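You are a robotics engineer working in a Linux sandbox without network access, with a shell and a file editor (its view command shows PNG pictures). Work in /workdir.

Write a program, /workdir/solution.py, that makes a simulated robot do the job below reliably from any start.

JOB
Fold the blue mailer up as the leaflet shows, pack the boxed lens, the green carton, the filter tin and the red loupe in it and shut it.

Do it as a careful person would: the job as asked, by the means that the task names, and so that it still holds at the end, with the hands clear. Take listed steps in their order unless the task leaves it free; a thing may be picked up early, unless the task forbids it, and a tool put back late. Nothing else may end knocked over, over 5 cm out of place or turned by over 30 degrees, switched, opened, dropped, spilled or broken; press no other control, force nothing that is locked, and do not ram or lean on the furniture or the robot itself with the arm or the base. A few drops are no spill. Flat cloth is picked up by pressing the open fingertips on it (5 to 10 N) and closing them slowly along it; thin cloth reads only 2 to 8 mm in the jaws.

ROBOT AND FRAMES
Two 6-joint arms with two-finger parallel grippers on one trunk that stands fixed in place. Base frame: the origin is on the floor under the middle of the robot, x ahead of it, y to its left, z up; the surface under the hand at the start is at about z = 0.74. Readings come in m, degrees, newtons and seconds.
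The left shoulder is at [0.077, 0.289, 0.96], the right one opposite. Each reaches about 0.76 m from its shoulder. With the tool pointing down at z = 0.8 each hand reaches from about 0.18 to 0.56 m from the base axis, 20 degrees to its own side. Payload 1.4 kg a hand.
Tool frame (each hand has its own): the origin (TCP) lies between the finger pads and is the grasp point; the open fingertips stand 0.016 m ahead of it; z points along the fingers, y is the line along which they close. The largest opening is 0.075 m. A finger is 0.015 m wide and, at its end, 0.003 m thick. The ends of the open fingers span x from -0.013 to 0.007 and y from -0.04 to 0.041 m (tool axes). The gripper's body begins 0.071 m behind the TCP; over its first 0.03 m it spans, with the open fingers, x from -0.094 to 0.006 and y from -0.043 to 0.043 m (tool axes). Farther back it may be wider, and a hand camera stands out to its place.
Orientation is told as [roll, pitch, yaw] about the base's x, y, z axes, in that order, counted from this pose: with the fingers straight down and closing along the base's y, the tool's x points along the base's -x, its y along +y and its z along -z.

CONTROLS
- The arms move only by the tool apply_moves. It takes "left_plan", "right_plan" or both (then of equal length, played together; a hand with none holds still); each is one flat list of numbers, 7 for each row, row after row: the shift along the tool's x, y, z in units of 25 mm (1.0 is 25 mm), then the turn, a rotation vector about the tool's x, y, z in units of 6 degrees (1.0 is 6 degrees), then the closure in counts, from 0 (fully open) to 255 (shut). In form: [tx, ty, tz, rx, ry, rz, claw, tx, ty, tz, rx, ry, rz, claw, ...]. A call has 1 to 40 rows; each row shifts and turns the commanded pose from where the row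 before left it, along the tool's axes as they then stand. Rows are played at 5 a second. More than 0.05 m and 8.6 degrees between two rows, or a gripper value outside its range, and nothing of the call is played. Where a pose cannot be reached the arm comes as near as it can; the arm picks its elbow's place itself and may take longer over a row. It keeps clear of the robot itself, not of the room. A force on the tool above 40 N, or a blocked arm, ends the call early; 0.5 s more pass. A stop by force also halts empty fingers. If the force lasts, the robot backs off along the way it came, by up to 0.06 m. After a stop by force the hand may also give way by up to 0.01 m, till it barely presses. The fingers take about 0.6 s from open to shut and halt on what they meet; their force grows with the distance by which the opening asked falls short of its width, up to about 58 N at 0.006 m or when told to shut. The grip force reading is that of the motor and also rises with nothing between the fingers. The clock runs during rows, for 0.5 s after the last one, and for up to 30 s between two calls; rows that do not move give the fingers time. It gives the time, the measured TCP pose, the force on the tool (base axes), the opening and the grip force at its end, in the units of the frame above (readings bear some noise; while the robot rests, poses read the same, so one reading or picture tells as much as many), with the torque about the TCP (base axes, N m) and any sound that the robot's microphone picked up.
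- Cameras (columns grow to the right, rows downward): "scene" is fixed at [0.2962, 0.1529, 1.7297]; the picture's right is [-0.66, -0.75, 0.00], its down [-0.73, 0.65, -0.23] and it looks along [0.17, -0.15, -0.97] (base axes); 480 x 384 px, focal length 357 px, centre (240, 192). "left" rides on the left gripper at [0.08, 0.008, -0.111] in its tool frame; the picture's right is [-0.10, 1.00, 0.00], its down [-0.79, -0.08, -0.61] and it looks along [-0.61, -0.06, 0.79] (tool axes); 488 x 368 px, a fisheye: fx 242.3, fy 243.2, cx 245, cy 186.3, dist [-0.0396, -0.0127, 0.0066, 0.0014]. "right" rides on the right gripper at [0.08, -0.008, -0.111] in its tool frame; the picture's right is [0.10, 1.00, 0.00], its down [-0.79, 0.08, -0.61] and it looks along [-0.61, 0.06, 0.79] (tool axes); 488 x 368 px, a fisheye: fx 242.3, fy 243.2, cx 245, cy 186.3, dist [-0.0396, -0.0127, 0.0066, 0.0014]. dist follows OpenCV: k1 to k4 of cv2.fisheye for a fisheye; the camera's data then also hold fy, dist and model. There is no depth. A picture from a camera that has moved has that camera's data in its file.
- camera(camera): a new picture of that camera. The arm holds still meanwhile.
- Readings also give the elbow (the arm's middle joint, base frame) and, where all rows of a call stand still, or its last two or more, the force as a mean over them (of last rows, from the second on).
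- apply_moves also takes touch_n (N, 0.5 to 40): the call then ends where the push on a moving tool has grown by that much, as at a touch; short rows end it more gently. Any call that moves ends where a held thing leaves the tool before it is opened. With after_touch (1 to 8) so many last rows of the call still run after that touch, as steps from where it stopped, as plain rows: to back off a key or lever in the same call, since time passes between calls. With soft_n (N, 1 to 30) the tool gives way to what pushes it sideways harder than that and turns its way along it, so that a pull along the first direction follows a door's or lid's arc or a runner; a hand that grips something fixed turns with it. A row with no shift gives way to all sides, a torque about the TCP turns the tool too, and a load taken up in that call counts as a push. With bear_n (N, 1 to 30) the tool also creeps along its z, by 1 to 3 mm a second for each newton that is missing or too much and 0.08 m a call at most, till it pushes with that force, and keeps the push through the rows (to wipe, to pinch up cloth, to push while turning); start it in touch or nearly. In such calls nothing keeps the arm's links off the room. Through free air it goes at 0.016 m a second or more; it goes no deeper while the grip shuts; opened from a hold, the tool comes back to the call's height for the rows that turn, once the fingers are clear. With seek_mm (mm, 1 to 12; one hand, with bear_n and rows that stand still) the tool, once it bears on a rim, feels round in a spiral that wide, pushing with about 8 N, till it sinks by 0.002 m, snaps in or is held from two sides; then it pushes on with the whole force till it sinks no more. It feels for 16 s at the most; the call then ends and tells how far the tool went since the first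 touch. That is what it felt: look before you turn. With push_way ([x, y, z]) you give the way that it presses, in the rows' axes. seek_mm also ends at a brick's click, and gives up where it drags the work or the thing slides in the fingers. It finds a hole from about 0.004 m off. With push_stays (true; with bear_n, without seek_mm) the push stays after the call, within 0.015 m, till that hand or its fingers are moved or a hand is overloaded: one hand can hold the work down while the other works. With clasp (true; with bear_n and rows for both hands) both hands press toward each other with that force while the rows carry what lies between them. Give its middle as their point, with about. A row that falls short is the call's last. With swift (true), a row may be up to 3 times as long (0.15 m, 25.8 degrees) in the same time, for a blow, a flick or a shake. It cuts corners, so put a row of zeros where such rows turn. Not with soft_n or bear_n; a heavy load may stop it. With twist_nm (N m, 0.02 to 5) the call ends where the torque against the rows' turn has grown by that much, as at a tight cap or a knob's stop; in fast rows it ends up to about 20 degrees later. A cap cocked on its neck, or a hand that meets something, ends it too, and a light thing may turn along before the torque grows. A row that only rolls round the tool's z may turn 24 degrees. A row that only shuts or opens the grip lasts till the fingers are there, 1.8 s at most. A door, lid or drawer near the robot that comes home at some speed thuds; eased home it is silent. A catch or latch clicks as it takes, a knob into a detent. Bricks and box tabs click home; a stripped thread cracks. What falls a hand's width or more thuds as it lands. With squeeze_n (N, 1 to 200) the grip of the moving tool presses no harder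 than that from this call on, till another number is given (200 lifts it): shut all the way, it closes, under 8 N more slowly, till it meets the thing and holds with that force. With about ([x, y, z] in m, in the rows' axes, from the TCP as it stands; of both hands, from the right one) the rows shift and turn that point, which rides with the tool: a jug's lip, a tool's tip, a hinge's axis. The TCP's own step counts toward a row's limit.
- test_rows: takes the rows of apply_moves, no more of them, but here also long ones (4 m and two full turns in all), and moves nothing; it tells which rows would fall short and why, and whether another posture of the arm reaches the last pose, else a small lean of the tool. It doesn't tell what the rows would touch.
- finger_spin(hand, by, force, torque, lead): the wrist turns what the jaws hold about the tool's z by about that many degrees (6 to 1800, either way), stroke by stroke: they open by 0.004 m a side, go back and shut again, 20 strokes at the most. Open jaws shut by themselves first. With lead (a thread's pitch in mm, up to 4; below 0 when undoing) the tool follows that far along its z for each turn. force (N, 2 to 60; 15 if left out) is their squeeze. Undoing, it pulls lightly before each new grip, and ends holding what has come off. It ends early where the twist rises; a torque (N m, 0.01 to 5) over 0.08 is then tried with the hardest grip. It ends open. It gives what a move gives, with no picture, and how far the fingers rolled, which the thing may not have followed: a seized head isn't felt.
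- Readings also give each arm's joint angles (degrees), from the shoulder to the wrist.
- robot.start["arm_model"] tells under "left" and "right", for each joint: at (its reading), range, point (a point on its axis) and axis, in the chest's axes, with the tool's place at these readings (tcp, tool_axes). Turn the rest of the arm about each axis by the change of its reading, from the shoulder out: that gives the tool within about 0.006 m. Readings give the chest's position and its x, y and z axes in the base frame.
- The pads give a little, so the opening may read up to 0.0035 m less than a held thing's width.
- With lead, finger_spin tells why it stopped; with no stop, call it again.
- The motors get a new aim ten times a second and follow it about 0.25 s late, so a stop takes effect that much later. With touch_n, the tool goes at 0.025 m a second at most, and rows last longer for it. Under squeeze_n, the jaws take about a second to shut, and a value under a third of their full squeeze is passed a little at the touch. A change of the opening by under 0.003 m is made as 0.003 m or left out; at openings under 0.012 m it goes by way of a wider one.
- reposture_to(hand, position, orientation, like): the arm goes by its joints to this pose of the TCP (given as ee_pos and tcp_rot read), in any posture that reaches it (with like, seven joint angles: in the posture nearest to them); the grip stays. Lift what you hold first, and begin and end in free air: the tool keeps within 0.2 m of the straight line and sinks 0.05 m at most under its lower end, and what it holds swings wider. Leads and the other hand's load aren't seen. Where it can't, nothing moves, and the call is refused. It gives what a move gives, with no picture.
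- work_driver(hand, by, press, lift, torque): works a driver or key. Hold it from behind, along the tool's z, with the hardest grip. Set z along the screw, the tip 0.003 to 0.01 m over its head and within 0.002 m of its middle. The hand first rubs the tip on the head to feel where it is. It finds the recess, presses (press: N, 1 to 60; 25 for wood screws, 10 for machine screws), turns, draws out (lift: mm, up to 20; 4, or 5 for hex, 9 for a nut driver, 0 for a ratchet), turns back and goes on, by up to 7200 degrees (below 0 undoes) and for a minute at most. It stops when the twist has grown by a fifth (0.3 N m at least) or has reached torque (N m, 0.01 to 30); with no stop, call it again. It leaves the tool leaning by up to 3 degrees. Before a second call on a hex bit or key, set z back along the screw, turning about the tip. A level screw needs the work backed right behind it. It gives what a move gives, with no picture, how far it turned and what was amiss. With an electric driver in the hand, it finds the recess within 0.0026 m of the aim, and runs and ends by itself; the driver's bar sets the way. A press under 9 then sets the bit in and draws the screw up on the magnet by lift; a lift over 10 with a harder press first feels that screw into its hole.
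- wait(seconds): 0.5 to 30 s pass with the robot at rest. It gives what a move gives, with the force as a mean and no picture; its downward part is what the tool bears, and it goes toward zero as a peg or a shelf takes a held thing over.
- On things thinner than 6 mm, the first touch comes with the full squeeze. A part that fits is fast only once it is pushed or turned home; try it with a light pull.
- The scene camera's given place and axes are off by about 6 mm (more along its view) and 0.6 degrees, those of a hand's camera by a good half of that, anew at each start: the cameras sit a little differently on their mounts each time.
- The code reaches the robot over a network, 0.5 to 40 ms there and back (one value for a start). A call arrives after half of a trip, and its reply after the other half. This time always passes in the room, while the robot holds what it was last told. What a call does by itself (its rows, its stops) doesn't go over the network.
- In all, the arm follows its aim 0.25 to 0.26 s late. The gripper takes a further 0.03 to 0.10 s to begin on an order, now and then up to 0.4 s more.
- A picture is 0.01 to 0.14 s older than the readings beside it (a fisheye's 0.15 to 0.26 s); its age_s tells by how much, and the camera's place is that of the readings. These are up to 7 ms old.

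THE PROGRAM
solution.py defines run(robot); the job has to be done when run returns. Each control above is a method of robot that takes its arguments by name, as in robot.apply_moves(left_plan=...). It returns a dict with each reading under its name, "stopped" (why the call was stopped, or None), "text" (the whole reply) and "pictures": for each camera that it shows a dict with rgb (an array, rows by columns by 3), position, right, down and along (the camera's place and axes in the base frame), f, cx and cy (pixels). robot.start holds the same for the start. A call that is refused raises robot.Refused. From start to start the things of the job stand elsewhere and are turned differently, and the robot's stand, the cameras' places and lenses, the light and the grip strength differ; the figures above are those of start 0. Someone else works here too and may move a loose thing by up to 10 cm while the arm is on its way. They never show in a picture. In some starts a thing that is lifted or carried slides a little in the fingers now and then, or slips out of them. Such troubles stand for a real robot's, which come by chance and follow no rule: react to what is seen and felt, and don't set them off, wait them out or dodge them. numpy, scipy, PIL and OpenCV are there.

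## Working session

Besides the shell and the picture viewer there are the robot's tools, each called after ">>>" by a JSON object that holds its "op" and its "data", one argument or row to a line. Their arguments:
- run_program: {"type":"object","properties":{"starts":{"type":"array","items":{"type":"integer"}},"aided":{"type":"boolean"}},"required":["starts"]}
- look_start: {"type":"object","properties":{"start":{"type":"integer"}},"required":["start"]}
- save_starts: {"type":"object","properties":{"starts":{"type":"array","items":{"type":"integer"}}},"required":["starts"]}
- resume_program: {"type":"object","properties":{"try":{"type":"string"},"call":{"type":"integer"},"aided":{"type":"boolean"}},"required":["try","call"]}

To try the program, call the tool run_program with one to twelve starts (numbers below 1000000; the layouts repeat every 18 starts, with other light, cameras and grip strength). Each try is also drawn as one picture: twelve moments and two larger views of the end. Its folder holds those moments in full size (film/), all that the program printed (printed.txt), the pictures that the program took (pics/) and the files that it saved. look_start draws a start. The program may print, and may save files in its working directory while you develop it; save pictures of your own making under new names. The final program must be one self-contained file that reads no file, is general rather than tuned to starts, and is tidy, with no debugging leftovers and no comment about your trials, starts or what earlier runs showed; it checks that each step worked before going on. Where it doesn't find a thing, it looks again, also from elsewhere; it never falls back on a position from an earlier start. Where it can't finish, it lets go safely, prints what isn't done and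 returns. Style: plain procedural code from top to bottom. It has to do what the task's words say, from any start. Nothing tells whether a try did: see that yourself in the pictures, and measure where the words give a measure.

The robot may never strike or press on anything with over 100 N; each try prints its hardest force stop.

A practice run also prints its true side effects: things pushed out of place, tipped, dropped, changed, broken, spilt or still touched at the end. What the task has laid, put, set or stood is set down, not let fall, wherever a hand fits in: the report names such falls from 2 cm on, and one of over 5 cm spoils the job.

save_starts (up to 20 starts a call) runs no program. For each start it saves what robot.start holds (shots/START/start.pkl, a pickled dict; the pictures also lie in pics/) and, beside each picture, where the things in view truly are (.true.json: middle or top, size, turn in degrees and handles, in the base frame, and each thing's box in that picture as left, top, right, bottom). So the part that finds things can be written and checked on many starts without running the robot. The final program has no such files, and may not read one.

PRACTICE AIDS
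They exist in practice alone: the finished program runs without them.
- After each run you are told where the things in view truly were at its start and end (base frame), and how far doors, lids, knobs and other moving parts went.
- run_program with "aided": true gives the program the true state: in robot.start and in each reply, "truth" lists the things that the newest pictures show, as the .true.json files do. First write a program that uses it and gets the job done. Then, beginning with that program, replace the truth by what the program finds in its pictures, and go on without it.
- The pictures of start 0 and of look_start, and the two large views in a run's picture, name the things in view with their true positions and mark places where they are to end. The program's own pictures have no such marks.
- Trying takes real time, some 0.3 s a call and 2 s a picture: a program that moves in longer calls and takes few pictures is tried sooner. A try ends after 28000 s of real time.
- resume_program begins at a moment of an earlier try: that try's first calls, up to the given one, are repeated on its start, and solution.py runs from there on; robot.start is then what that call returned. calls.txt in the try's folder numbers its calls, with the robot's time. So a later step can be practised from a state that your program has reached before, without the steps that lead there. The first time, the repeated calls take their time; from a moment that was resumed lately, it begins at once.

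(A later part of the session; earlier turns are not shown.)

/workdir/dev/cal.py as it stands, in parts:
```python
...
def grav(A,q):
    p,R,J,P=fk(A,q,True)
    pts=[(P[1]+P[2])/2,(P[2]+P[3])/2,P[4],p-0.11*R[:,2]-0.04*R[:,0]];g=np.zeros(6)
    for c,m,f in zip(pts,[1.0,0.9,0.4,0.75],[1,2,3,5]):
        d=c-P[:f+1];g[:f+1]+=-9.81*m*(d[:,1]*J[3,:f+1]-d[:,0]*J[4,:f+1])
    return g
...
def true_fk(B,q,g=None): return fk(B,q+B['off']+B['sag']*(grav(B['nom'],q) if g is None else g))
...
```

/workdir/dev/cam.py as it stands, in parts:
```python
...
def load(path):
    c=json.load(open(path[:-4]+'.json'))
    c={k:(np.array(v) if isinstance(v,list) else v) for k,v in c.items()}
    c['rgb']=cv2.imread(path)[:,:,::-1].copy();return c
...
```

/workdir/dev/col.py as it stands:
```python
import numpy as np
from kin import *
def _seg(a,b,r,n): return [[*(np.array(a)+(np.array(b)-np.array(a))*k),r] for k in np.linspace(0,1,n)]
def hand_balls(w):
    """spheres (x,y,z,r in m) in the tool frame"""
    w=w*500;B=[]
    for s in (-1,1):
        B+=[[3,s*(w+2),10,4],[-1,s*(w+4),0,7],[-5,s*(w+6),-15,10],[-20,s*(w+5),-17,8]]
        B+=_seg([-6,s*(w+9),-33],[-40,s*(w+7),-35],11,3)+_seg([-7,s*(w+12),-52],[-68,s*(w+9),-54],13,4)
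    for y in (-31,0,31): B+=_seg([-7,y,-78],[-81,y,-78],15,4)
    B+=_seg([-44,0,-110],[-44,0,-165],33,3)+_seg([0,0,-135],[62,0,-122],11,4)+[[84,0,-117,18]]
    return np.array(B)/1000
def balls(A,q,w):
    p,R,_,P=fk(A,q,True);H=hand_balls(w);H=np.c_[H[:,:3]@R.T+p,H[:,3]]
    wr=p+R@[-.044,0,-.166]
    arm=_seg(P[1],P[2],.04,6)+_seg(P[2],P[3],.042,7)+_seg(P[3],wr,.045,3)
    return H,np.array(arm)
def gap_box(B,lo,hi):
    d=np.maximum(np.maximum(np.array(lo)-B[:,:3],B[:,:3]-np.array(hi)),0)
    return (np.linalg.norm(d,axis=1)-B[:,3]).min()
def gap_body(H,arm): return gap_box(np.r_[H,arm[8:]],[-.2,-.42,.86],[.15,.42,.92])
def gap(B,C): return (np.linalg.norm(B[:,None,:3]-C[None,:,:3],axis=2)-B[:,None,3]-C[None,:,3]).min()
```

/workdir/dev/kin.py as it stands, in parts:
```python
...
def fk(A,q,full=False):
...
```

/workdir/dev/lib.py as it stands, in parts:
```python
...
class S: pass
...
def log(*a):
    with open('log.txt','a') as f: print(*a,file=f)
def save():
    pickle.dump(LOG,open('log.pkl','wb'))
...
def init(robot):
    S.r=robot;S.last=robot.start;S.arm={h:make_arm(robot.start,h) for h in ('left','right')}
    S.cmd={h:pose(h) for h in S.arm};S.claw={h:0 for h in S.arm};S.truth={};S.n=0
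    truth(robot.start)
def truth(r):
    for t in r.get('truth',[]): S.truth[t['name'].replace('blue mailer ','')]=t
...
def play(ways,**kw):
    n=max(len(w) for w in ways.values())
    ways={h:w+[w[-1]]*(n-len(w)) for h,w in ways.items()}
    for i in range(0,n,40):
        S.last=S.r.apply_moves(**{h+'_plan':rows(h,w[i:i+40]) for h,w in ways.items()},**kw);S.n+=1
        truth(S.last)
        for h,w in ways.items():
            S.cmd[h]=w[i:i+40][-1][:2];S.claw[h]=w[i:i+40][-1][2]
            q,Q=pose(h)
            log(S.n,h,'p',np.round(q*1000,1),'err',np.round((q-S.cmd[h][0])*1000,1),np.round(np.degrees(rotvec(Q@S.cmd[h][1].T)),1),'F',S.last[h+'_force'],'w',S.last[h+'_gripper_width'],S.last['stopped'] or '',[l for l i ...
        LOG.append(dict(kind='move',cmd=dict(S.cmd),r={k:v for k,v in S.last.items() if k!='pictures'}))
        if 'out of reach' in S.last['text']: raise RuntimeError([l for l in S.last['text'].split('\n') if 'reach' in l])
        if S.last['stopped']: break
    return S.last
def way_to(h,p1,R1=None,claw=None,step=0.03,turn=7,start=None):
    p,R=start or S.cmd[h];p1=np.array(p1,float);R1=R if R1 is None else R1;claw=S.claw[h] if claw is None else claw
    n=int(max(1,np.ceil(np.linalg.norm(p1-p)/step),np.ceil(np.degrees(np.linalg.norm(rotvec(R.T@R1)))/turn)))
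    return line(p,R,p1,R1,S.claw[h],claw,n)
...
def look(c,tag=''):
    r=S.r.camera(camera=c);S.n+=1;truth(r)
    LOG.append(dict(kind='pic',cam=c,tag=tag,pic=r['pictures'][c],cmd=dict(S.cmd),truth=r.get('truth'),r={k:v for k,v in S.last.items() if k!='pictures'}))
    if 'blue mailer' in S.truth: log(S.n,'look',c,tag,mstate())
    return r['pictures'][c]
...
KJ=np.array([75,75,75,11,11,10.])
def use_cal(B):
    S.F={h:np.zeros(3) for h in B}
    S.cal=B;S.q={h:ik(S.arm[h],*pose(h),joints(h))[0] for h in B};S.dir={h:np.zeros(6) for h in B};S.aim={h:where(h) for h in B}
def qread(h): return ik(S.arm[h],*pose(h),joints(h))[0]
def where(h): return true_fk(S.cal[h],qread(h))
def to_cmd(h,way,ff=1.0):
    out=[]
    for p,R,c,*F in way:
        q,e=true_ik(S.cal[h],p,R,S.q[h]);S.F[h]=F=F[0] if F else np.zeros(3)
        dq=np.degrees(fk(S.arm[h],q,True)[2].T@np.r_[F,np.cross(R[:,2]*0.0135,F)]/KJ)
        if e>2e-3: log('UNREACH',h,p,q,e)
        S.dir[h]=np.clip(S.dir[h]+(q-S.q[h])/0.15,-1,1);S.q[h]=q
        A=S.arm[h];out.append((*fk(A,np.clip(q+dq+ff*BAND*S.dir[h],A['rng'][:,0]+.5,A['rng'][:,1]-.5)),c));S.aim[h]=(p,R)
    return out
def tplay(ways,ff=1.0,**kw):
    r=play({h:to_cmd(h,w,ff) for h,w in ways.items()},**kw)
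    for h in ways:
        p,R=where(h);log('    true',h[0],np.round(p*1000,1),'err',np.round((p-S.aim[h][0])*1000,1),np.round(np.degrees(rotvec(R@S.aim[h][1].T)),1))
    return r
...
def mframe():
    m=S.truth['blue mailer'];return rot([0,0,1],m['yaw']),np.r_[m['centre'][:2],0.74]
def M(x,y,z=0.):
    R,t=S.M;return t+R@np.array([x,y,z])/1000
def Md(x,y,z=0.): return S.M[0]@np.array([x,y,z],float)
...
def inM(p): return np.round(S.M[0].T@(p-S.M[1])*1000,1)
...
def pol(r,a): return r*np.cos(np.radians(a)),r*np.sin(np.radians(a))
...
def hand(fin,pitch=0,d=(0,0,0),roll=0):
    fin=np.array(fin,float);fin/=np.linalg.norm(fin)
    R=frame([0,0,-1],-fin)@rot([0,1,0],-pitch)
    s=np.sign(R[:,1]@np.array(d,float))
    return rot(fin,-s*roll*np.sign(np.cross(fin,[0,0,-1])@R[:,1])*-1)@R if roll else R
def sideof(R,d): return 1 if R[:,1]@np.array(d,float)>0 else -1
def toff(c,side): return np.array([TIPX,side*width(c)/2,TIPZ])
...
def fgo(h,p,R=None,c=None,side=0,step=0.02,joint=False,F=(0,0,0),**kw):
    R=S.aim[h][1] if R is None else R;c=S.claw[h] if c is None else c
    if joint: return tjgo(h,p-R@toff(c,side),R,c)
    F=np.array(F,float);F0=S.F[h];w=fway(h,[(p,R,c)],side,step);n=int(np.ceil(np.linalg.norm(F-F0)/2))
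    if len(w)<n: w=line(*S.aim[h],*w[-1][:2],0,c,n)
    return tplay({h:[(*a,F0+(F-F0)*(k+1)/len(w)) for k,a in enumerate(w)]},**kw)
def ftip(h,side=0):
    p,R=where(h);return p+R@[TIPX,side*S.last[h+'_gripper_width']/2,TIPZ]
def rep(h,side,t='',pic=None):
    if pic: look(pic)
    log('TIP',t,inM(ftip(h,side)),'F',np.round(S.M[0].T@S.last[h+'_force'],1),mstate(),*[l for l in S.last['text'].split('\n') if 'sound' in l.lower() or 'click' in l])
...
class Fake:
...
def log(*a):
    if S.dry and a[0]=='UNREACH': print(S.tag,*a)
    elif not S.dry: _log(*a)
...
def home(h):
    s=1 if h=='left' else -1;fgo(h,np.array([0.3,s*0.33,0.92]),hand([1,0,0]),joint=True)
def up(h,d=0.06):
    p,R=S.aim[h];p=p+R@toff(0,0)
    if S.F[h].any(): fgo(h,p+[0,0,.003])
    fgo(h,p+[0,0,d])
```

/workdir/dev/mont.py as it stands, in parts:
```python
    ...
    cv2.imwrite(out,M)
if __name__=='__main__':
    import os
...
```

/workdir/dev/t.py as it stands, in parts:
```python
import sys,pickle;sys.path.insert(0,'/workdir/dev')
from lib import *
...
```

```bash
cd /workdir; cat > dev/ops.py <<'EOF'
from lib import *
def hold(h,x,y,fin,pitch,N=15,c=0,push=(0,0,0)):
    S.tag='hold';R=hand(fin,pitch);fgo(h,M(x,y,40),R,c,joint=True);fgo(h,M(x,y,1),step=0.008);fgo(h,M(x,y,1),F=np.array([0,0,-N])+push);rep(h,0,'hold')
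def fpath(h,pts,side=0,step=0.004,**kw):
    """pts: (tip,R,claw,F)"""
    way=[];cur=S.aim[h];F0=S.F[h]
    for p,R,c,F in pts:
        t=p-R@toff(c,side);w=way_to(h,t,R,c,step,5,cur);F=np.array(F,float)
        way+=[(*a,F0+(F-F0)*(k+1)/len(w)) for k,a in enumerate(w)];cur=(t,R);F0=F
    return tplay({h:way},**kw)
def crack(h,o,out,L,fin,Fc=18,tq=4.3,top=45,tilt=12):
    """hinge point o (world), flap runs along out"""
    S.tag='crack';d=-np.array(out,float);R=hand(fin,0,d,tilt);c=100;sd=sideof(R,-d);Z=np.array([0,0,1.])
    at=lambda r,z:o+(-d*r+Z*z)/1000
    fgo(h,at(L+9,40),R,c,sd,joint=True);fgo(h,at(L+9,-3),side=sd,step=0.008)
    fgo(h,at(L-4,-3),side=sd,step=0.004,F=d*2-Z);rep(h,sd,'touch');fgo(h,at(L-4,-3),side=sd,F=d*Fc-Z);rep(h,sd,'edge')
    P=[]
    for a,f,p in [(6,1,.5),(12,1,1),(18,1,1),(25,.8,.6),(33,.6,.5),(top,.45,.5)]:
        u,z=pol(1,a);P.append((at(u*(L-4),z*L),R,c,Fc*f*(d*u-Z*z)+tq*p*(d*z+Z*u)))
    fpath(h,P,sd,0.005);rep(h,sd,a)
    fgo(h,at(L*u+3,L*z),side=sd);fgo(h,at(L+15,50),side=sd,step=0.008);rep(h,sd,'free')
def swing(h,o,out,pts,fin,pitch=0):
    S.tag='swing';d=-np.array(out,float)
    for k,(r,a,t) in enumerate(pts):
        u,z=pol(r,a);fgo(h,o+(-d*u+[0,0,z+1.5])/1000,hand(fin,pitch,d,t),255,step=0.006);rep(h,0,(r,a))
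EOF
cat > solution.py <<'EOF'
import sys;sys.path.insert(0,'/workdir/dev')
from ops import *
def run(robot):
  init(robot);use_cal(pickle.load(open(f'/workdir/dev/B4.pkl','rb')));S.M=mframe()
  try:
    home('right');home('left')
    h='right';X=[1,0,0];L=58;d=Md(0,1);x=30;at=lambda r,z:M(x,-59-r,z)
    look(h);hold('left',x,40,Md(0,-1),38,24,push=Md(0,-6))
    crack(h,M(x,-59),-d,58,X);look(h)
    fgo(h,at(L+12,5),hand(X,0,d,40),255)
    swing(h,M(x,-59),-d,[(45,5,40),(43,30,40),(43,60,35),(43,90,25),(43,110,15)],X);up('left');home('left')
    swing(h,M(x,-59),-d,[(45,125,10),(45,140,0),(45,155,0),(45,170,0),(45,185,0),(48,200,0)],X);rep(h,0,'',h);fgo(h,at(-50,40));fgo(h,at(-50,100));rep(h,0,'rest',h)
  finally: save()
if __name__=='__main__': run(Fake(4))
EOF
cd /tmp && python3 /workdir/solution.py
```

```text
(no output)
```

>>> {"op": "run_program", "data": {
  "starts": [4],
  "aided": true
}}

```text
start 4: the program ran to its end; ended at 53 s after 33 calls; force stops 0; side effects: none; picture: runs/024_start4/film.png
truly, at the start (base frame, m): blue mailer middle [0.368, 0.029, 0.741], turned -2.0 degrees; boxed lens middle [0.557, 0.261, 0.753], turned -4.0 degrees; blue mailer inside top [0.368, 0.033, 0.743], turned -2.0 degrees; green carton middle [0.381, 0.359, 0.751], turned -169.0 degrees; filter tin middle [0.271, -0.317, 0.75], turned -48.0 degrees; red loupe middle [0.526, -0.381, 0.754], turned -46.0 degrees; blue mailer lid middle [0.374, 0.204, 0.741], turned to -0.0 degrees (shut 90.0, open 0.0); blue mailer back wall middle [0.371, 0.117, 0.741], turned to -0.0 degrees (shut 90.0, open 0.0); blue mailer left lid wing middle [0.271, 0.209, 0.741], turned to 0.0 degrees (shut 90.0, open 0.0); blue mailer front wall middle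 [0.364, -0.058, 0.741], turned to 0.0 degrees (shut 90.0, open 0.0); blue mailer left back ear middle [0.255, 0.12, 0.741], turned to 0.0 degrees (shut 90.0, open 0.0); blue mailer tuck flap middle [0.377, 0.286, 0.741], turned to -0.0 degrees (shut 90.0, open 0.0); blue mailer right lid wing middle [0.478, 0.201, 0.741], turned to 0.0 degrees (shut 90.0, open 0.0); blue mailer right back ear middle [0.487, 0.111, 0.741], turned to 0.0 degrees (shut 90.0, open 0.0); blue mailer right front ear middle [0.48, -0.062, 0.741], turned to -0.0 degrees (shut 90.0, open 0.0); blue mailer left front ear middle [0.248, -0.053, 0.741], turned to -0.0 degrees (shut 90.0, open 0.0)
truly, at the end (base frame, m): blue mailer middle [0.368, 0.029, 0.741], turned -2.0 degrees; boxed lens middle [0.557, 0.261, 0.753], turned -4.0 degrees; blue mailer inside top [0.368, 0.033, 0.743], turned -2.0 degrees; green carton middle [0.381, 0.359, 0.751], turned -169.0 degrees; filter tin middle [0.271, -0.317, 0.75], turned -48.0 degrees; red loupe middle [0.526, -0.381, 0.754], turned -46.0 degrees; blue mailer front wall middle [0.364, -0.059, 0.742], turned to 0.2 degrees (shut 90.0, open 0.0); blue mailer right outer wall middle [0.49, 0.024, 0.742], turned to 0.0 degrees (shut 90.0, open 0.0); blue mailer back wall middle [0.371, 0.117, 0.742], turned to 0.0 degrees (shut 90.0, open 0.0); blue mailer right front ear middle [0.48, -0.062, 0.742], turned to 0.0 degrees (shut 90.0, open 0.0); blue mailer right wall top middle [0.522, 0.023, 0.742], turned to -0.0 degrees (shut 90.0, open 0.0); blue mailer right back ear middle [0.487, 0.111, 0.742], turned to 0.0 degrees (shut 90.0, open 0.0); blue mailer right inner wall middle [0.554, 0.022, 0.742], turned to -0.0 degrees (shut 90.0, open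 0.0); blue mailer left outer wall middle [0.245, 0.034, 0.742], turned to 0.0 degrees (shut 90.0, open 0.0); blue mailer left front ear middle [0.248, -0.053, 0.742], turned to 0.0 degrees (shut 90.0, open 0.0); blue mailer left back ear middle [0.255, 0.12, 0.742], turned to 0.0 degrees (shut 90.0, open 0.0)
truly, parts that move: blue mailer lid turns from 90 (shut) to 0 (open) degrees: -0 at the start, -0 to -0 on the way, -0 at the end; blue mailer back wall turns from 90 (shut) to 0 (open) degrees: -0 at the start, -0 to -0 on the way, 0 at the end; blue mailer left lid wing turns from 90 (shut) to 0 (open) degrees: 0 at the start, 0 to 0 on the way, 0 at the end; blue mailer front wall turns from 90 (shut) to 0 (open) degrees: 0 at the start, 0 to 0.2 on the way, 0.2 at the end; blue mailer left back ear turns from 90 (shut) to 0 (open) degrees: 0 at the start, 0 to 0 on the way, 0 at the end; blue mailer tuck flap turns from 90 (shut) to 0 (open) degrees: -0 at the start, -0 to -0 on the way, -0 at the end; blue mailer right lid wing turns from 90 (shut) to 0 (open) degrees: 0 at the start, 0 to 0 on the way, 0 at the end; blue mailer right back ear turns from 90 (shut) to 0 (open) degrees: 0 at the start, 0 to 0 on the way, 0 at the end
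```

```bash
cd /workdir; grep TIP $(ls -d runs/*|tail -1)/log.txt
```

```text
TIP hold [25.7 42.8 -2.6] F [-1.2  8.7 28.6] M [0.368, 0.029, 0.741] yaw -2.0 tilt 0 
TIP touch [  26.4 -121.1    2.3] F [-0.8 -4.8  4.4] M [0.368, 0.029, 0.741] yaw -2.0 tilt 0 
TIP edge [  27.4 -108.2    3.5] F [  0.2 -18.    3.8] M [0.368, 0.029, 0.741] yaw -2.0 tilt 0 
TIP 45 [ 28.7 -71.2  36.7] F [ 0.4 -0.5 -1.1] M [0.368, 0.029, 0.741] yaw -2.0 tilt 0 
TIP free [  29.5 -131.9   48.7] F [ 0.1  0.5 -0.1] M [0.368, 0.029, 0.741] yaw -2.0 tilt 0 
TIP (45, 5) [  28.8 -114.3    4.2] F [-1.2 -6.6  4.1] M [0.368, 0.029, 0.741] yaw -2.0 tilt 0 
TIP (43, 30) [ 31.6 -99.7  20.7] F [ 0.8  0.9 -0.4] M [0.368, 0.029, 0.741] yaw -2.0 tilt 0 
TIP (43, 60) [ 30.4 -81.1  39.3] F [ 0.2  0.2 -0.2] M [0.368, 0.029, 0.741] yaw -2.0 tilt 0 
TIP (43, 90) [ 28.7 -59.5  44.1] F [-1.3 -1.1  0.3] M [0.368, 0.029, 0.741] yaw -2.0 tilt 0 
TIP (43, 110) [ 29.  -45.2  41.7] F [-1.1 -1.9 -0.1] M [0.368, 0.029, 0.741] yaw -2.0 tilt 0 
TIP (45, 125) [ 27.8 -34.1  37.8] F [-1.5 -0.5  0. ] M [0.368, 0.029, 0.742] yaw -2.0 tilt 0 
TIP (45, 140) [ 29.  -26.4  30.4] F [-0.8 -1.1 -0.2] M [0.368, 0.029, 0.742] yaw -2.0 tilt 0 
TIP (45, 155) [ 32.4 -17.8  21.5] F [-0.4  0.4  0.5] M [0.368, 0.029, 0.742] yaw -2.0 tilt 0 
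TIP (45, 170) [ 30.2 -15.6   9. ] F [-0.6 -2.  -0.5] M [0.368, 0.029, 0.742] yaw -2.0 tilt 0 
TIP (45, 185) [ 30.5 -14.7   4.9] F [2.4 2.  5.8] M [0.368, 0.029, 0.741] yaw -2.0 tilt 0 
TIP (48, 200) [ 30.  -14.6   3.8] F [-0.6 -0.   8.4] M [0.368, 0.029, 0.741] yaw -2.0 tilt 0 
TIP  [ 30.  -14.6   3.8] F [-0.6 -0.   8.4] M [0.368, 0.029, 0.741] yaw -2.0 tilt 0 
TIP rest [ 30.4 -10.6  97.9] F [-0.3 -0.9 -0.3] M [0.368, 0.029, 0.741] yaw -2.0 tilt 0 
```

```bash
cd /workdir; python3 - <<'EOF'
import re
s=open('dev/lib.py').read()
s=s.replace("def where(h): return true_fk(S.cal[h],qread(h))","""def where(h):
    q=qread(h);F=np.array(S.last[h+'_force']);p,R,J,_=fk(S.arm[h],q,True)
    return true_fk(S.cal[h],q,grav(S.arm[h],q)+J.T@np.r_[F,np.cross(R[:,2]*0.0135,F)])""")
s=s.replace("dq=np.degrees(fk(S.arm[h],q,True)[2].T@np.r_[F,np.cross(R[:,2]*0.0135,F)]/KJ)","dq=fk(S.arm[h],q,True)[2].T@np.r_[F,np.cross(R[:,2]*0.0135,F)]*(57.3/KJ+S.cal[h]['sag'])")
open('dev/lib.py','w').write(s)
import pickle,sys
sys.path.insert(0,'dev')
for n in '47':
    B=pickle.load(open(f'dev/B{n}.pkl','rb'))
    for h in B: print(n,h,B[h]['sag'].round(2),B[h]['off'].round(1))
EOF
cat > solution.py <<'EOF'
import sys;sys.path.insert(0,'/workdir/dev')
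from ops import *
def trial(h,o,out,L,fin,Fc,tilt,pitch=0,Fz=3,tq=4.3):
    d=-np.array(out,float);R=hand(fin,pitch,d,tilt);c=60;sd=sideof(R,-d);Z=np.array([0,0,1.])
    at=lambda r,z:o+(-d*r+Z*z)/1000
    fgo(h,at(L+9,20),R,c,sd,joint=True);fgo(h,at(L+9,0),side=sd,step=0.008)
    fpath(h,[(at(L+5,0),R,c,-Z*Fz),(at(L-2,0),R,c,d*(2+Fz*.7)-Z*Fz),(at(L-2,0),R,c,d*(4+Fz*.7)-Z*Fz)],sd);rep(h,sd,f'== {Fc} {tilt} {pitch} {Fz}');fgo(h,at(L-2,0),side=sd,F=d*Fc-Z*Fz*.5);rep(h,sd,'edge')
    for a,f,p in [(4,1,.3),(8,1,.6),(11,1,.8),(14,1,1),(17,1,1),(20,1,1)]:
        u,z=pol(1,a);fpath(h,[(at(u*(L-2),z*L),R,c,Fc*f*(d*u-Z*z)+tq*p*(d*z+Z*u))],sd,0.005);rep(h,sd,a)
        if inM(ftip(h,sd))[1]>-100: break
    fgo(h,at(L*u+3,L*z),side=sd);fgo(h,at(L+15,30),side=sd,step=0.008);rep(h,sd,'free')
def run(robot):
  init(robot);use_cal(pickle.load(open(f'/workdir/dev/B4.pkl','rb')));S.M=mframe()
  try:
    home('right');home('left')
    h='right';X=[1,0,0];L=58;d=Md(0,1);x=30
    look(h);hold('left',x,40,Md(0,-1),38,22,push=Md(0,-6))
    for a in [(17,12),(17,4),(17,0),(17,20)]:
        trial(h,M(x,-59),-d,58,X,*a)
        if S.truth['front wall']['now']>3: break
  finally: save()
if __name__=='__main__': run(Fake(4))
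EOF
cd /tmp && python3 /workdir/solution.py; cat > /workdir/t.sh <<'EOF'
#!/bin/bash
grep -h TIP $(ls -d /workdir/runs/*|tail -1)/log.txt | sed 's/TIP //; s/  */ /g' | awk '{m=$0; sub(/.* M \[/,"M [",m); sub(/ tilt [0-9]+.*/,"",m); if(m==p){sub(/M \[.*yaw [-0-9.]+ /,"")}; p=m; sub(/tilt 0 /,""); print}'
EOF
chmod +x /workdir/t.sh
```

```text
4 right [ 0.    0.04 -0.02  0.82  0.94  0.74] [0.6 0.2 0.4 2.  2.  0.6]
4 left [ 0.    0.09 -0.12  0.71  0.64  0.77] [ 0.8 -1.   1.  -3.7  2.7 -2.8]
7 right [ 0.   -0.04 -0.06  0.75  0.55  0.7 ] [ 0.1  1.5 -0.3  2.6 -0.1  1.6]
7 left [0.   0.05 0.05 0.66 0.67 0.76] [ 0.2 -0.1  0.3 -2.2  0.8 -1.3]
```

>>> {"op": "run_program", "data": {
  "starts": [4],
  "aided": true
}}

```text
start 4: the program ran to its end; ended at 68 s after 54 calls; force stops 0; side effects: mailer is still touched; picture: runs/025_start4/film.png
truly, at the start (base frame, m): blue mailer middle [0.368, 0.029, 0.741], turned -2.0 degrees; boxed lens middle [0.557, 0.261, 0.753], turned -4.0 degrees; blue mailer inside top [0.368, 0.033, 0.743], turned -2.0 degrees; green carton middle [0.381, 0.359, 0.751], turned -169.0 degrees; filter tin middle [0.271, -0.317, 0.75], turned -48.0 degrees; red loupe middle [0.526, -0.381, 0.754], turned -46.0 degrees; blue mailer lid middle [0.374, 0.204, 0.741], turned to -0.0 degrees (shut 90.0, open 0.0); blue mailer back wall middle [0.371, 0.117, 0.741], turned to -0.0 degrees (shut 90.0, open 0.0); blue mailer left lid wing middle [0.271, 0.209, 0.741], turned to 0.0 degrees (shut 90.0, open 0.0); blue mailer front wall middle [0.364, -0.058, 0.741], turned to 0.0 degrees (shut 90.0, open 0.0); blue mailer left back ear middle [0.255, 0.12, 0.741], turned to 0.0 degrees (shut 90.0, open 0.0); blue mailer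 tuck flap middle [0.377, 0.286, 0.741], turned to -0.0 degrees (shut 90.0, open 0.0); blue mailer right lid wing middle [0.478, 0.201, 0.741], turned to 0.0 degrees (shut 90.0, open 0.0); blue mailer right back ear middle [0.487, 0.111, 0.741], turned to 0.0 degrees (shut 90.0, open 0.0); blue mailer right front ear middle [0.48, -0.062, 0.741], turned to -0.0 degrees (shut 90.0, open 0.0); blue mailer left front ear middle [0.248, -0.053, 0.741], turned to -0.0 degrees (shut 90.0, open 0.0)
truly, at the end (base frame, m): blue mailer middle [0.374, 0.081, 0.741], turned 7.0 degrees; boxed lens middle [0.557, 0.261, 0.753], turned -4.0 degrees; blue mailer inside top [0.373, 0.085, 0.743], turned 7.0 degrees; green carton middle [0.375, 0.384, 0.751], turned -173.0 degrees; filter tin middle [0.271, -0.317, 0.75], turned -48.0 degrees; red loupe middle [0.526, -0.381, 0.754], turned -46.0 degrees; blue mailer front wall middle [0.384, -0.006, 0.742], turned to 1.2 degrees (shut 90.0, open 0.0); blue mailer right outer wall middle [0.496, 0.095, 0.742], turned to 0.0 degrees (shut 90.0, open 0.0); blue mailer back wall middle [0.364, 0.169, 0.742], turned to 0.0 degrees (shut 90.0, open 0.0); blue mailer right front ear middle [0.499, 0.008, 0.742], turned to 0.1 degrees (shut 90.0, open 0.0); blue mailer right wall top middle [0.528, 0.099, 0.742], turned to -0.0 degrees (shut 90.0, open 0.0); blue mailer right back ear middle [0.479, 0.181, 0.742], turned to 0.2 degrees (shut 90.0, open 0.0); blue mailer left outer wall middle [0.252, 0.067, 0.742], turned to 0.0 degrees (shut 90.0, open 0.0); blue mailer right inner wall middle [0.559, 0.103, 0.742], turned to 0.0 degrees (shut 90.0, open 0.0); blue mailer left front ear middle [0.269, -0.019, 0.742], turned to 0.1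 degrees (shut 90.0, open 0.0); blue mailer left back ear middle [0.249, 0.154, 0.742], turned to 0.0 degrees (shut 90.0, open 0.0)
truly, parts that move: blue mailer lid turns from 90 (shut) to 0 (open) degrees: -0 at the start, -0.1 to -0 on the way, -0.1 at the end; blue mailer back wall turns from 90 (shut) to 0 (open) degrees: -0 at the start, -0 to -0 on the way, 0 at the end; blue mailer left lid wing turns from 90 (shut) to 0 (open) degrees: 0 at the start, 0 to 0 on the way, 0 at the end; blue mailer front wall turns from 90 (shut) to 0 (open) degrees: 0 at the start, 0 to 2.8 on the way, 1.2 at the end; blue mailer left back ear turns from 90 (shut) to 0 (open) degrees: 0 at the start, 0 to 0 on the way, 0 at the end; blue mailer tuck flap turns from 90 (shut) to 0 (open) degrees: -0 at the start, -0 to -0 on the way, -0 at the end; blue mailer right lid wing turns from 90 (shut) to 0 (open) degrees: 0 at the start, 0 to 0 on the way, 0 at the end; blue mailer right back ear turns from 90 (shut) to 0 (open) degrees: 0 at the start, 0 to 0.3 on the way, 0.2 at the end
```

```bash
/workdir/t.sh
```

```text
hold [23.2 41.5 2.6] F [-2.1 9.3 29.1] M [0.368, 0.029, 0.741] yaw -2.0 
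== 17 12 0 3 [ 26.7 -115.9 2.9] F [-0.8 -6.3 3.6] 
edge [ 24.9 -118.4 3.7] F [ -1.8 -17.8 5. ] 
4 [ 26.6 -119.2 4.3] F [ -0.8 -17.5 -1.1] 
8 [ 27.9 -118.7 5.8] F [ 0.8 -17.2 -1.1] fw=1
11 [ 27.3 -118.3 7.5] F [ -0.1 -16.9 -0.9] fw=3
14 [ 27.5 -115.9 10.2] F [ 0.5 0.5 -0.2] 
17 [ 28.8 -112.4 10.4] F [ 0.2 0.3 -0.4] 
20 [ 26.8 -112.9 10.6] F [-0.8 -0.5 -0.6] 
free [ 3.2 -231.1 33.1] F [ 1.5 0.9 -0.8] 
== 17 4 0 3 [ 2.5 -234.6 22.3] F [ 1.6 -6.2 14.5] 
edge [ 3.2 -225.2 24.1] F [ -0. -16.4 16.1] 
4 [ 9.1 -164.2 9.8] F [-2.8 -6.8 4.5] M [0.369, 0.041, 0.742] yaw -1.0 
8 [ 25. -134.4 3.1] F [-1.1 -3.4 1.9] M [0.373, 0.068, 0.742] yaw 4.0 
11 [ 27.4 -127.4 3.3] F [-0.4 -2.5 0. ] M [0.373, 0.074, 0.742] yaw 5.0 fw=1
14 [ 29.7 -122.5 2.9] F [ 0.1 -3. -0.6] M [0.374, 0.079, 0.741] yaw 6.0 fw=1
17 [ 30.8 -119.8 3. ] F [ 0.2 -1.8 1.5] M [0.374, 0.081, 0.741] yaw 7.0 fw=1
20 [ 29.3 -120.5 3. ] F [-1.3 -2.9 0.5] fw=1
free [ 6. -234.3 33.2] F [ 0.8 0.3 -1.2] fw=1
== 17 0 0 3 [ 3.3 -236.5 27.7] F [-0.6 -6.3 15.6] fw=1
edge [ 5.3 -225.3 28.8] F [ -1. -15.4 14.9] fw=1
4 [ 6.2 -209.4 25.5] F [ -0.5 -12.5 12.3] fw=1
8 [ 6.8 -175.2 17.8] F [ -1.4 -10. 9.9] fw=1
11 [ 20.5 -129.5 5.3] F [-1.1 -3.3 3.4] fw=1
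14 [ 24.2 -121.5 3.5] F [-1.8 -4.3 1. ] fw=1
17 [ 24.7 -121.1 3.4] F [-1.1 -3.9 2. ] fw=1
20 [ 23.7 -121.6 3.8] F [-1.8 -4.6 3. ] fw=1
free [ 5. -233. 31.5] F [ 0.6 -0.3 -0.1] fw=1
== 17 20 0 3 [ -2.9 -240.7 6.7] F [-0.6 -9. 8.7] fw=1
edge [ 2.3 -184.4 4.2] F [ 0.9 -7.4 7.6] fw=1
4 [ 18.9 -132.3 8.7] F [-0.3 -1.1 0.2] fw=1
8 [ 23.2 -126.8 10.7] F [ 1. -0.2 0.2] fw=1
11 [ 21.6 -124.8 11.6] F [-1.5 -0.2 -0.1] fw=1
14 [ 22.9 -122.5 12.8] F [-0.3 -0.6 -0.5] fw=1
17 [ 22.6 -121.7 12.9] F [-0.1 -0. -0.8] fw=1
20 [ 19.9 -122.8 13.2] F [-0.6 -0.7 -0.6] fw=1
free [ 2.3 -230.8 33.9] F [ 0.4 0.9 -0.4] fw=1
```

```bash
cd /workdir; grep -v gap runs/025_start4/log.txt | sed -n 22,48p | cut -c1-220; sed -n 12,20p runs/025_start4/calls.txt | cut -c1-300
```

```text
TIP edge [  24.9 -118.4    3.7] F [ -1.8 -17.8   5. ] M [0.368, 0.029, 0.741] yaw -2.0 tilt 0 
11 right p [395.5 -49.6 767.3] err [-14.5 -90.8 -55.4] [-20.7   5.7  -4.9] F [-1.4, -17.5, -1.1] w 0.0586  
    true r [394.7 -64.6 762.5] err [-3.2 -3.  -0.7] [-2.1  0.5 -0.4]
TIP 4 [  26.6 -119.2    4.3] F [ -0.8 -17.5  -1.1] M [0.368, 0.029, 0.741] yaw -2.0 tilt 0 
12 right p [395.6 -49.5 769. ] err [-14.1 -91.7 -58.4] [-21.    5.8  -5. ] F [0.2, -17.2, -1.1] w 0.0586  
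    true r [396.1 -64.1 764.1] err [-1.9 -2.9 -3.1] [-2.2  0.3 -0.4]
TIP 8 [  27.9 -118.7    5.8] F [  0.8 -17.2  -1.1] M [0.368, 0.029, 0.741] yaw -2.0 tilt 0 fw=1
13 right p [395.7 -49.2 770.5] err [-13.7 -92.4 -60.1] [-21.2   5.8  -5. ] F [-0.7, -16.9, -0.9] w 0.0586  
    true r [395.5 -63.7 765.8] err [-2.5 -3.  -4.5] [-2.1  0.4 -0.4]
TIP 11 [  27.3 -118.3    7.5] F [ -0.1 -16.9  -0.9] M [0.368, 0.029, 0.741] yaw -2.0 tilt 0 fw=3
14 right p [392.6 -57.3 771. ] err [ -16.5 -101.9  -62.9] [-23.8   6.1  -4.8] F [0.5, 0.5, -0.2] w 0.0569 stopped in row 1 (right hand): the arm was blocked (hand on something outside); the commanded pose is now the meas
    true r [395.7 -62.3 768.6] err [-2.3 -2.2 -4.6] [-1.6  0.4 -0.3]
TIP 14 [  27.5 -115.9   10.2] F [ 0.5  0.5 -0.2] M [0.368, 0.029, 0.741] yaw -2.0 tilt 0 
15 right p [394.4 -54.1 772. ] err [-14.  -97.9 -61.1] [-22.    5.8  -4.9] F [0.2, 0.3, -0.4] w 0.0569  
    true r [397.2 -59.2 769.4] err [-0.9  0.1 -6.8] [-0.4  0.3 -0.6]
TIP 17 [  28.8 -112.4   10.4] F [ 0.2  0.3 -0.4] M [0.368, 0.029, 0.741] yaw -2.0 tilt 0 
16 right p [393.4 -53.8 772. ] err [-14.3 -96.8 -60.1] [-21.5   6.   -5. ] F [-0.8, -0.5, -0.6] w 0.0569  
    true r [395.4 -59.5 769.4] err [-2.7 -1.2 -9.6] [-0.7  0.8 -0.8]
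TIP 20 [  26.8 -112.9   10.6] F [-0.8 -0.5 -0.6] M [0.368, 0.029, 0.741] yaw -2.0 tilt 0 
17 right p [ 368.4 -159.8  765. ] err [ -28.1 -100.3  -19.8] [-21.2   6.2  -5. ] F [0.5, 0.8, 0.2] w 0.0569  
    true r [ 372.1 -163.   766.9] err [-25.8 -99.7 -12.1] [-20.4   5.3  -4.3]
18 right p [ 366.4 -170.   780.3] err [-26.3 -93.8 -14.7] [-21.1   6.1  -5.4] F [1.5, 0.8, -0.8] w 0.0569  
    true r [ 370.9 -172.6  781.8] err [-26.5 -93.9  -7.3] [-20.4   5.7  -4.9]
TIP free [   3.2 -231.1   33.1] F [ 1.5  0.9 -0.8] M [0.368, 0.029, 0.741] yaw -2.0 tilt 0 
19 right p [ 365.5 -170.3  761.8] err [ -28.1 -105.8  -11.7] [-20.6   5.6  -5.1] F [-0.8, -0.9, -0.1] w 0.0569  
    true r [ 369.2 -174.6  765.4] err [ -28.4 -104.3  -10.1] [-21.2   5.7  -4.6]
20 right p [ 367.7 -171.5  759.7] err [ -22.6 -105.3   10.3] [-19.9   4.6  -5. ] F [1.7, 1.6, 12.6] w 0.0567  
12 20.5 s apply_moves
13 21.2 s apply_moves
14 22.5 s apply_moves
15 23.2 s apply_moves
16 24.0 s apply_moves
17 26.4 s apply_moves
18 27.5 s apply_moves
19 28.5 s apply_moves
20 29.6 s apply_moves
```

```bash
cd /workdir; python3 - <<'EOF'
s=open('dev/lib.py').read()
s=s.replace("return true_fk(S.cal[h],q,grav(S.arm[h],q)+J.T@np.r_[F,np.cross(R[:,2]*0.0135,F)])","return true_fk(S.cal[h],q+PLAY*(J.T@np.r_[F,np.cross(R[:,2]*0.0135,F)]),grav(S.arm[h],q))")
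s=s.replace("(57.3/KJ+S.cal[h]['sag'])","(57.3/KJ+PLAY)").replace("def use_cal","PLAY=np.array([0,0,0,.6,.6,.6])\ndef use_cal")
s=s.replace("        if S.last['stopped']: break","""        if S.last['stopped']:
            log('TIP STOP',S.last['stopped'][:90]);raise RuntimeError('stopped')""")
open('dev/lib.py','w').write(s)
s=open('dev/ops.py').read()
a=s.index('def crack');b=s.index('def swing')
s=s[:a]+'''def crack(h,o,out,L,fin,Fc=12,top=42,tilt=12,brk=22,lift=2.,dbg=False):
    """hinge point o (world), flap runs along out"""
    S.tag='crack';d=-np.array(out,float);R=hand(fin,0,d,tilt);c=60;sd=sideof(R,-d);Z=np.array([0,0,1.])
    at=lambda r,z:o+(-d*r+Z*z)/1000
    fgo(h,at(L+9,40),R,c,sd,joint=True);fgo(h,at(L+9,0),side=sd,step=0.008)
    fpath(h,[(at(L+5,0),R,c,-Z*2),(at(L-2,0),R,c,d*3-Z*2),(at(L-2,0),R,c,d*5-Z*2),(at(L-2,0),R,c,d*8-Z*2),(at(L-2,0),R,c,d*Fc-Z*2)],sd);rep(h,sd,'edge')
    P=[]
    for a,f,z0 in [(brk*.3,1,lift*.7),(brk*.6,1,lift),(brk,1,lift*.7),((brk+top)/2,.8,-1),(top,.55,-2)]:
        u,z=pol(L-2,a);P.append((at(u,z+2),R,c,d*Fc*f+Z*z0))
        if dbg: fpath(h,P[-1:],sd,0.004);rep(h,sd,a)
    if not dbg: fpath(h,P,sd,0.004);rep(h,sd,a)
    fpath(h,[(at(u+3,z),R,c,d*2),(at(L+15,z+5),R,c,d*0)],sd,0.008);rep(h,sd,'free')
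'''+s[b:]
open('dev/ops.py','w').write(s)
EOF
cat > solution.py <<'EOF'
import sys;sys.path.insert(0,'/workdir/dev')
from ops import *
def run(robot):
  init(robot);use_cal(pickle.load(open(f'/workdir/dev/B4.pkl','rb')));S.M=mframe()
  try:
    home('right');home('left')
    h='right';X=[1,0,0];L=58;d=Md(0,1);x=30;at=lambda r,z:M(x,-59-r,z)
    look(h);hold('left',x,40,Md(0,-1),38,20,push=Md(0,-4))
    crack(h,M(x,-59),-d,58,X,dbg=True);look(h)
    fgo(h,at(L+12,5),hand(X,0,d,40),255)
    swing(h,M(x,-59),-d,[(45,5,40),(43,30,40),(43,60,35),(43,90,25),(43,110,15)],X);up('left');home('left')
    swing(h,M(x,-59),-d,[(45,125,10),(45,140,0),(45,155,0),(45,170,0),(45,185,0),(48,200,0)],X);rep(h,0,'',h);fgo(h,at(-50,40));fgo(h,at(-50,100));rep(h,0,'rest',h)
  finally: save()
if __name__=='__main__': run(Fake(4))
EOF
cd /tmp && python3 /workdir/solution.py
```

```text
(no output)
```

>>> {"op": "run_program", "data": {
  "starts": [4],
  "aided": true
}}

```text
start 4: the program ran to its end; ended at 51 s after 35 calls; force stops 0; side effects: none; picture: runs/026_start4/film.png
truly, at the start (base frame, m): blue mailer middle [0.368, 0.029, 0.741], turned -2.0 degrees; boxed lens middle [0.557, 0.261, 0.753], turned -4.0 degrees; blue mailer inside top [0.368, 0.033, 0.743], turned -2.0 degrees; green carton middle [0.381, 0.359, 0.751], turned -169.0 degrees; filter tin middle [0.271, -0.317, 0.75], turned -48.0 degrees; red loupe middle [0.526, -0.381, 0.754], turned -46.0 degrees; blue mailer lid middle [0.374, 0.204, 0.741], turned to -0.0 degrees (shut 90.0, open 0.0); blue mailer back wall middle [0.371, 0.117, 0.741], turned to -0.0 degrees (shut 90.0, open 0.0); blue mailer left lid wing middle [0.271, 0.209, 0.741], turned to 0.0 degrees (shut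 90.0, open 0.0); blue mailer front wall middle [0.364, -0.058, 0.741], turned to 0.0 degrees (shut 90.0, open 0.0); blue mailer left back ear middle [0.255, 0.12, 0.741], turned to 0.0 degrees (shut 90.0, open 0.0); blue mailer tuck flap middle [0.377, 0.286, 0.741], turned to -0.0 degrees (shut 90.0, open 0.0); blue mailer right lid wing middle [0.478, 0.201, 0.741], turned to 0.0 degrees (shut 90.0, open 0.0); blue mailer right back ear middle [0.487, 0.111, 0.741], turned to 0.0 degrees (shut 90.0, open 0.0); blue mailer right front ear middle [0.48, -0.062, 0.741], turned to -0.0 degrees (shut 90.0, open 0.0); blue mailer left front ear middle [0.248, -0.053, 0.741], turned to -0.0 degrees (shut 90.0, open 0.0)
truly, at the end (base frame, m): blue mailer middle [0.365, 0.05, 0.741], turned -2.0 degrees; boxed lens middle [0.557, 0.261, 0.753], turned -4.0 degrees; blue mailer inside top [0.365, 0.054, 0.743], turned -2.0 degrees; green carton middle [0.381, 0.359, 0.751], turned -169.0 degrees; filter tin middle [0.271, -0.317, 0.75], turned -48.0 degrees; red loupe middle [0.526, -0.381, 0.754], turned -46.0 degrees; blue mailer front wall middle [0.362, -0.037, 0.746], turned to 9.9 degrees (shut 90.0, open 0.0); blue mailer right front ear middle [0.478, -0.04, 0.746], turned to 0.0 degrees (shut 90.0, open 0.0); blue mailer right outer wall middle [0.487, 0.046, 0.742], turned to 0.1 degrees (shut 90.0, open 0.0); blue mailer right wall top middle [0.52, 0.045, 0.742], turned to -0.0 degrees (shut 90.0, open 0.0); blue mailer back wall middle [0.368, 0.138, 0.742], turned to 0.0 degrees (shut 90.0, open 0.0); blue mailer right back ear middle [0.484, 0.133, 0.742], turned to 0.1 degrees (shut 90.0, open 0.0); blue mailer right inner wall middle [0.552, 0.044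, 0.742], turned to -0.0 degrees (shut 90.0, open 0.0); blue mailer left front ear middle [0.246, -0.032, 0.746], turned to 0.0 degrees (shut 90.0, open 0.0); blue mailer left outer wall middle [0.243, 0.054, 0.742], turned to 0.1 degrees (shut 90.0, open 0.0); blue mailer tuck flap middle [0.374, 0.307, 0.742], turned to -0.0 degrees (shut 90.0, open 0.0)
truly, parts that move: blue mailer lid turns from 90 (shut) to 0 (open) degrees: -0 at the start, -0 to -0 on the way, 0 at the end; blue mailer back wall turns from 90 (shut) to 0 (open) degrees: -0 at the start, -0 to -0 on the way, 0 at the end; blue mailer left lid wing turns from 90 (shut) to 0 (open) degrees: 0 at the start, 0 to 0 on the way, 0 at the end; blue mailer front wall turns from 90 (shut) to 0 (open) degrees: 0 at the start, 0 to 28.2 on the way, 9.9 at the end; blue mailer left back ear turns from 90 (shut) to 0 (open) degrees: 0 at the start, 0 to 0 on the way, 0 at the end; blue mailer tuck flap turns from 90 (shut) to 0 (open) degrees: -0 at the start, -0 to -0 on the way, -0 at the end; blue mailer right lid wing turns from 90 (shut) to 0 (open) degrees: 0 at the start, 0 to 0 on the way, 0 at the end; blue mailer right back ear turns from 90 (shut) to 0 (open) degrees: 0 at the start, 0 to 0.1 on the way, 0.1 at the end
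```

```bash
/workdir/t.sh
```

```text
hold [26.1 40.5 2.2] F [-1. 6.6 26.3] M [0.368, 0.029, 0.741] yaw -2.0 
edge [ 25. -115.1 3.1] F [ -1.3 -11.6 3. ] 
6.6 [ 27. -114.4 8. ] F [-0.2 -9.9 -1.3] fw=3
13.2 [ 27.4 -113.9 14.8] F [ 0.4 -11.1 -2.1] M [0.368, 0.029, 0.742] yaw -2.0 fw=10
22 [ 26.5 -113.1 19.8] F [ -1.1 -10.6 -2.6] fw=15
32.0 [ 26.2 -110.9 26.7] F [-1.1 -8.7 -1.4] fw=22
42 [ 35.9 -66.4 43.2] F [ 0.8 0.8 -0.3] M [0.368, 0.029, 0.741] yaw -2.0 fw=5
free [ 32.1 -128.2 41.9] F [ 1. 0.7 -0.8] fw=5
(45, 5) [ 29.4 -115.6 2.4] F [-1.9 -6.4 3.6] fw=4
(43, 30) [ 31.4 -115. 11.2] F [ 1.2 -5. -1.5] fw=12
(43, 60) [ 30.4 -113.8 18.4] F [ 0.3 -8.4 -3. ] M [0.368, 0.029, 0.742] yaw -2.0 fw=19
(43, 90) [ 29. -112.3 23.6] F [ 0.4 -11. -0.1] M [0.368, 0.029, 0.741] yaw -2.0 fw=24
(43, 110) [ 28.2 -111.8 28.4] F [ -0.7 -12.9 0.3] fw=28
(45, 125) [ 27.6 -34.8 37.9] F [-0.2 -0.8 0. ] M [0.365, 0.05, 0.742] yaw -2.0 fw=10
(45, 140) [ 27.9 -26.8 31.2] F [-1.8 -1.1 -0.5] fw=10
(45, 155) [ 33. -15.6 21.5] F [0.5 0.9 0.1] fw=10
(45, 170) [ 30.2 -14.9 10.3] F [-1.3 0.7 -0.8] fw=10
(45, 185) [ 31. -13.6 4.7] F [1.4 0.3 6.5] M [0.365, 0.05, 0.741] yaw -2.0 fw=10
(48, 200) [ 28.9 -14.9 4. ] F [-1.4 -0.8 9.3] fw=10
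 [ 28.9 -14.9 4. ] F [-1.4 -0.8 9.3] fw=10
rest [ 30. -12. 100.3] F [-1.5 -1.7 0. ] fw=10
```

```bash
cd /workdir; python3 - <<'EOF'
s=open('dev/ops.py').read()
s=s.replace("((brk+top)/2,.8,-1),(top,.55,-2)]","((brk+top)/2,1,-1.5),(top,.95,-3.5)]")
open('dev/ops.py','w').write(s)
EOF
sed -i 's/58,X,dbg=True/58,X,Fc=13,top=48,dbg=True/' solution.py; cd /tmp && python3 /workdir/solution.py
```

```text
Traceback (most recent call last):
  File "/workdir/solution.py", line 14, in <module>
    if __name__=='__main__': run(Fake(4))
                             ~~~^^^^^^^^^
  File "/workdir/solution.py", line 9, in run
    crack(h,M(x,-59),-d,58,X,Fc=13,top=48,dbg=True);look(h)
    ~~~~~^^^^^^^^^^^^^^^^^^^^^^^^^^^^^^^^^^^^^^^^^^
  File "/workdir/dev/ops.py", line 22, in crack
    fpath(h,[(at(u+3,z),R,c,d*2),(at(L+15,z+5),R,c,d*0)],sd,0.008);rep(h,sd,'free')
    ~~~~~^^^^^^^^^^^^^^^^^^^^^^^^^^^^^^^^^^^^^^^^^^^^^^^^^^^^^^^^^
  File "/workdir/dev/ops.py", line 10, in fpath
    return tplay({h:way},**kw)
  File "/workdir/dev/lib.py", line 89, in tplay
    r=play({h:to_cmd(h,w,ff) for h,w in ways.items()},**kw)
  File "/workdir/dev/lib.py", line 34, in play
    S.last=S.r.apply_moves(**{h+'_plan':rows(h,w[i:i+40]) for h,w in ways.items()},**kw);S.n+=1
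           ~~~~~~~~~~~~~~~^^^^^^^^^^^^^^^^^^^^^^^^^^^^^^^^^^^^^^^^^^^^^^^^^^^^^^^^^^^^^^
  File "/workdir/dev/lib.py", line 207, in apply_moves
    assert np.linalg.norm(r[:3])<2 and np.linalg.norm(r[3:6])<8.6/6,r
           ^^^^^^^^^^^^^^^^^^^^^^^^^^^^^^^^^^^^^^^^^^^^^^^^^^^^^^^^
AssertionError: [ 0.341 -2.444 -0.404  1.769  0.33   0.372 60.   ]
```

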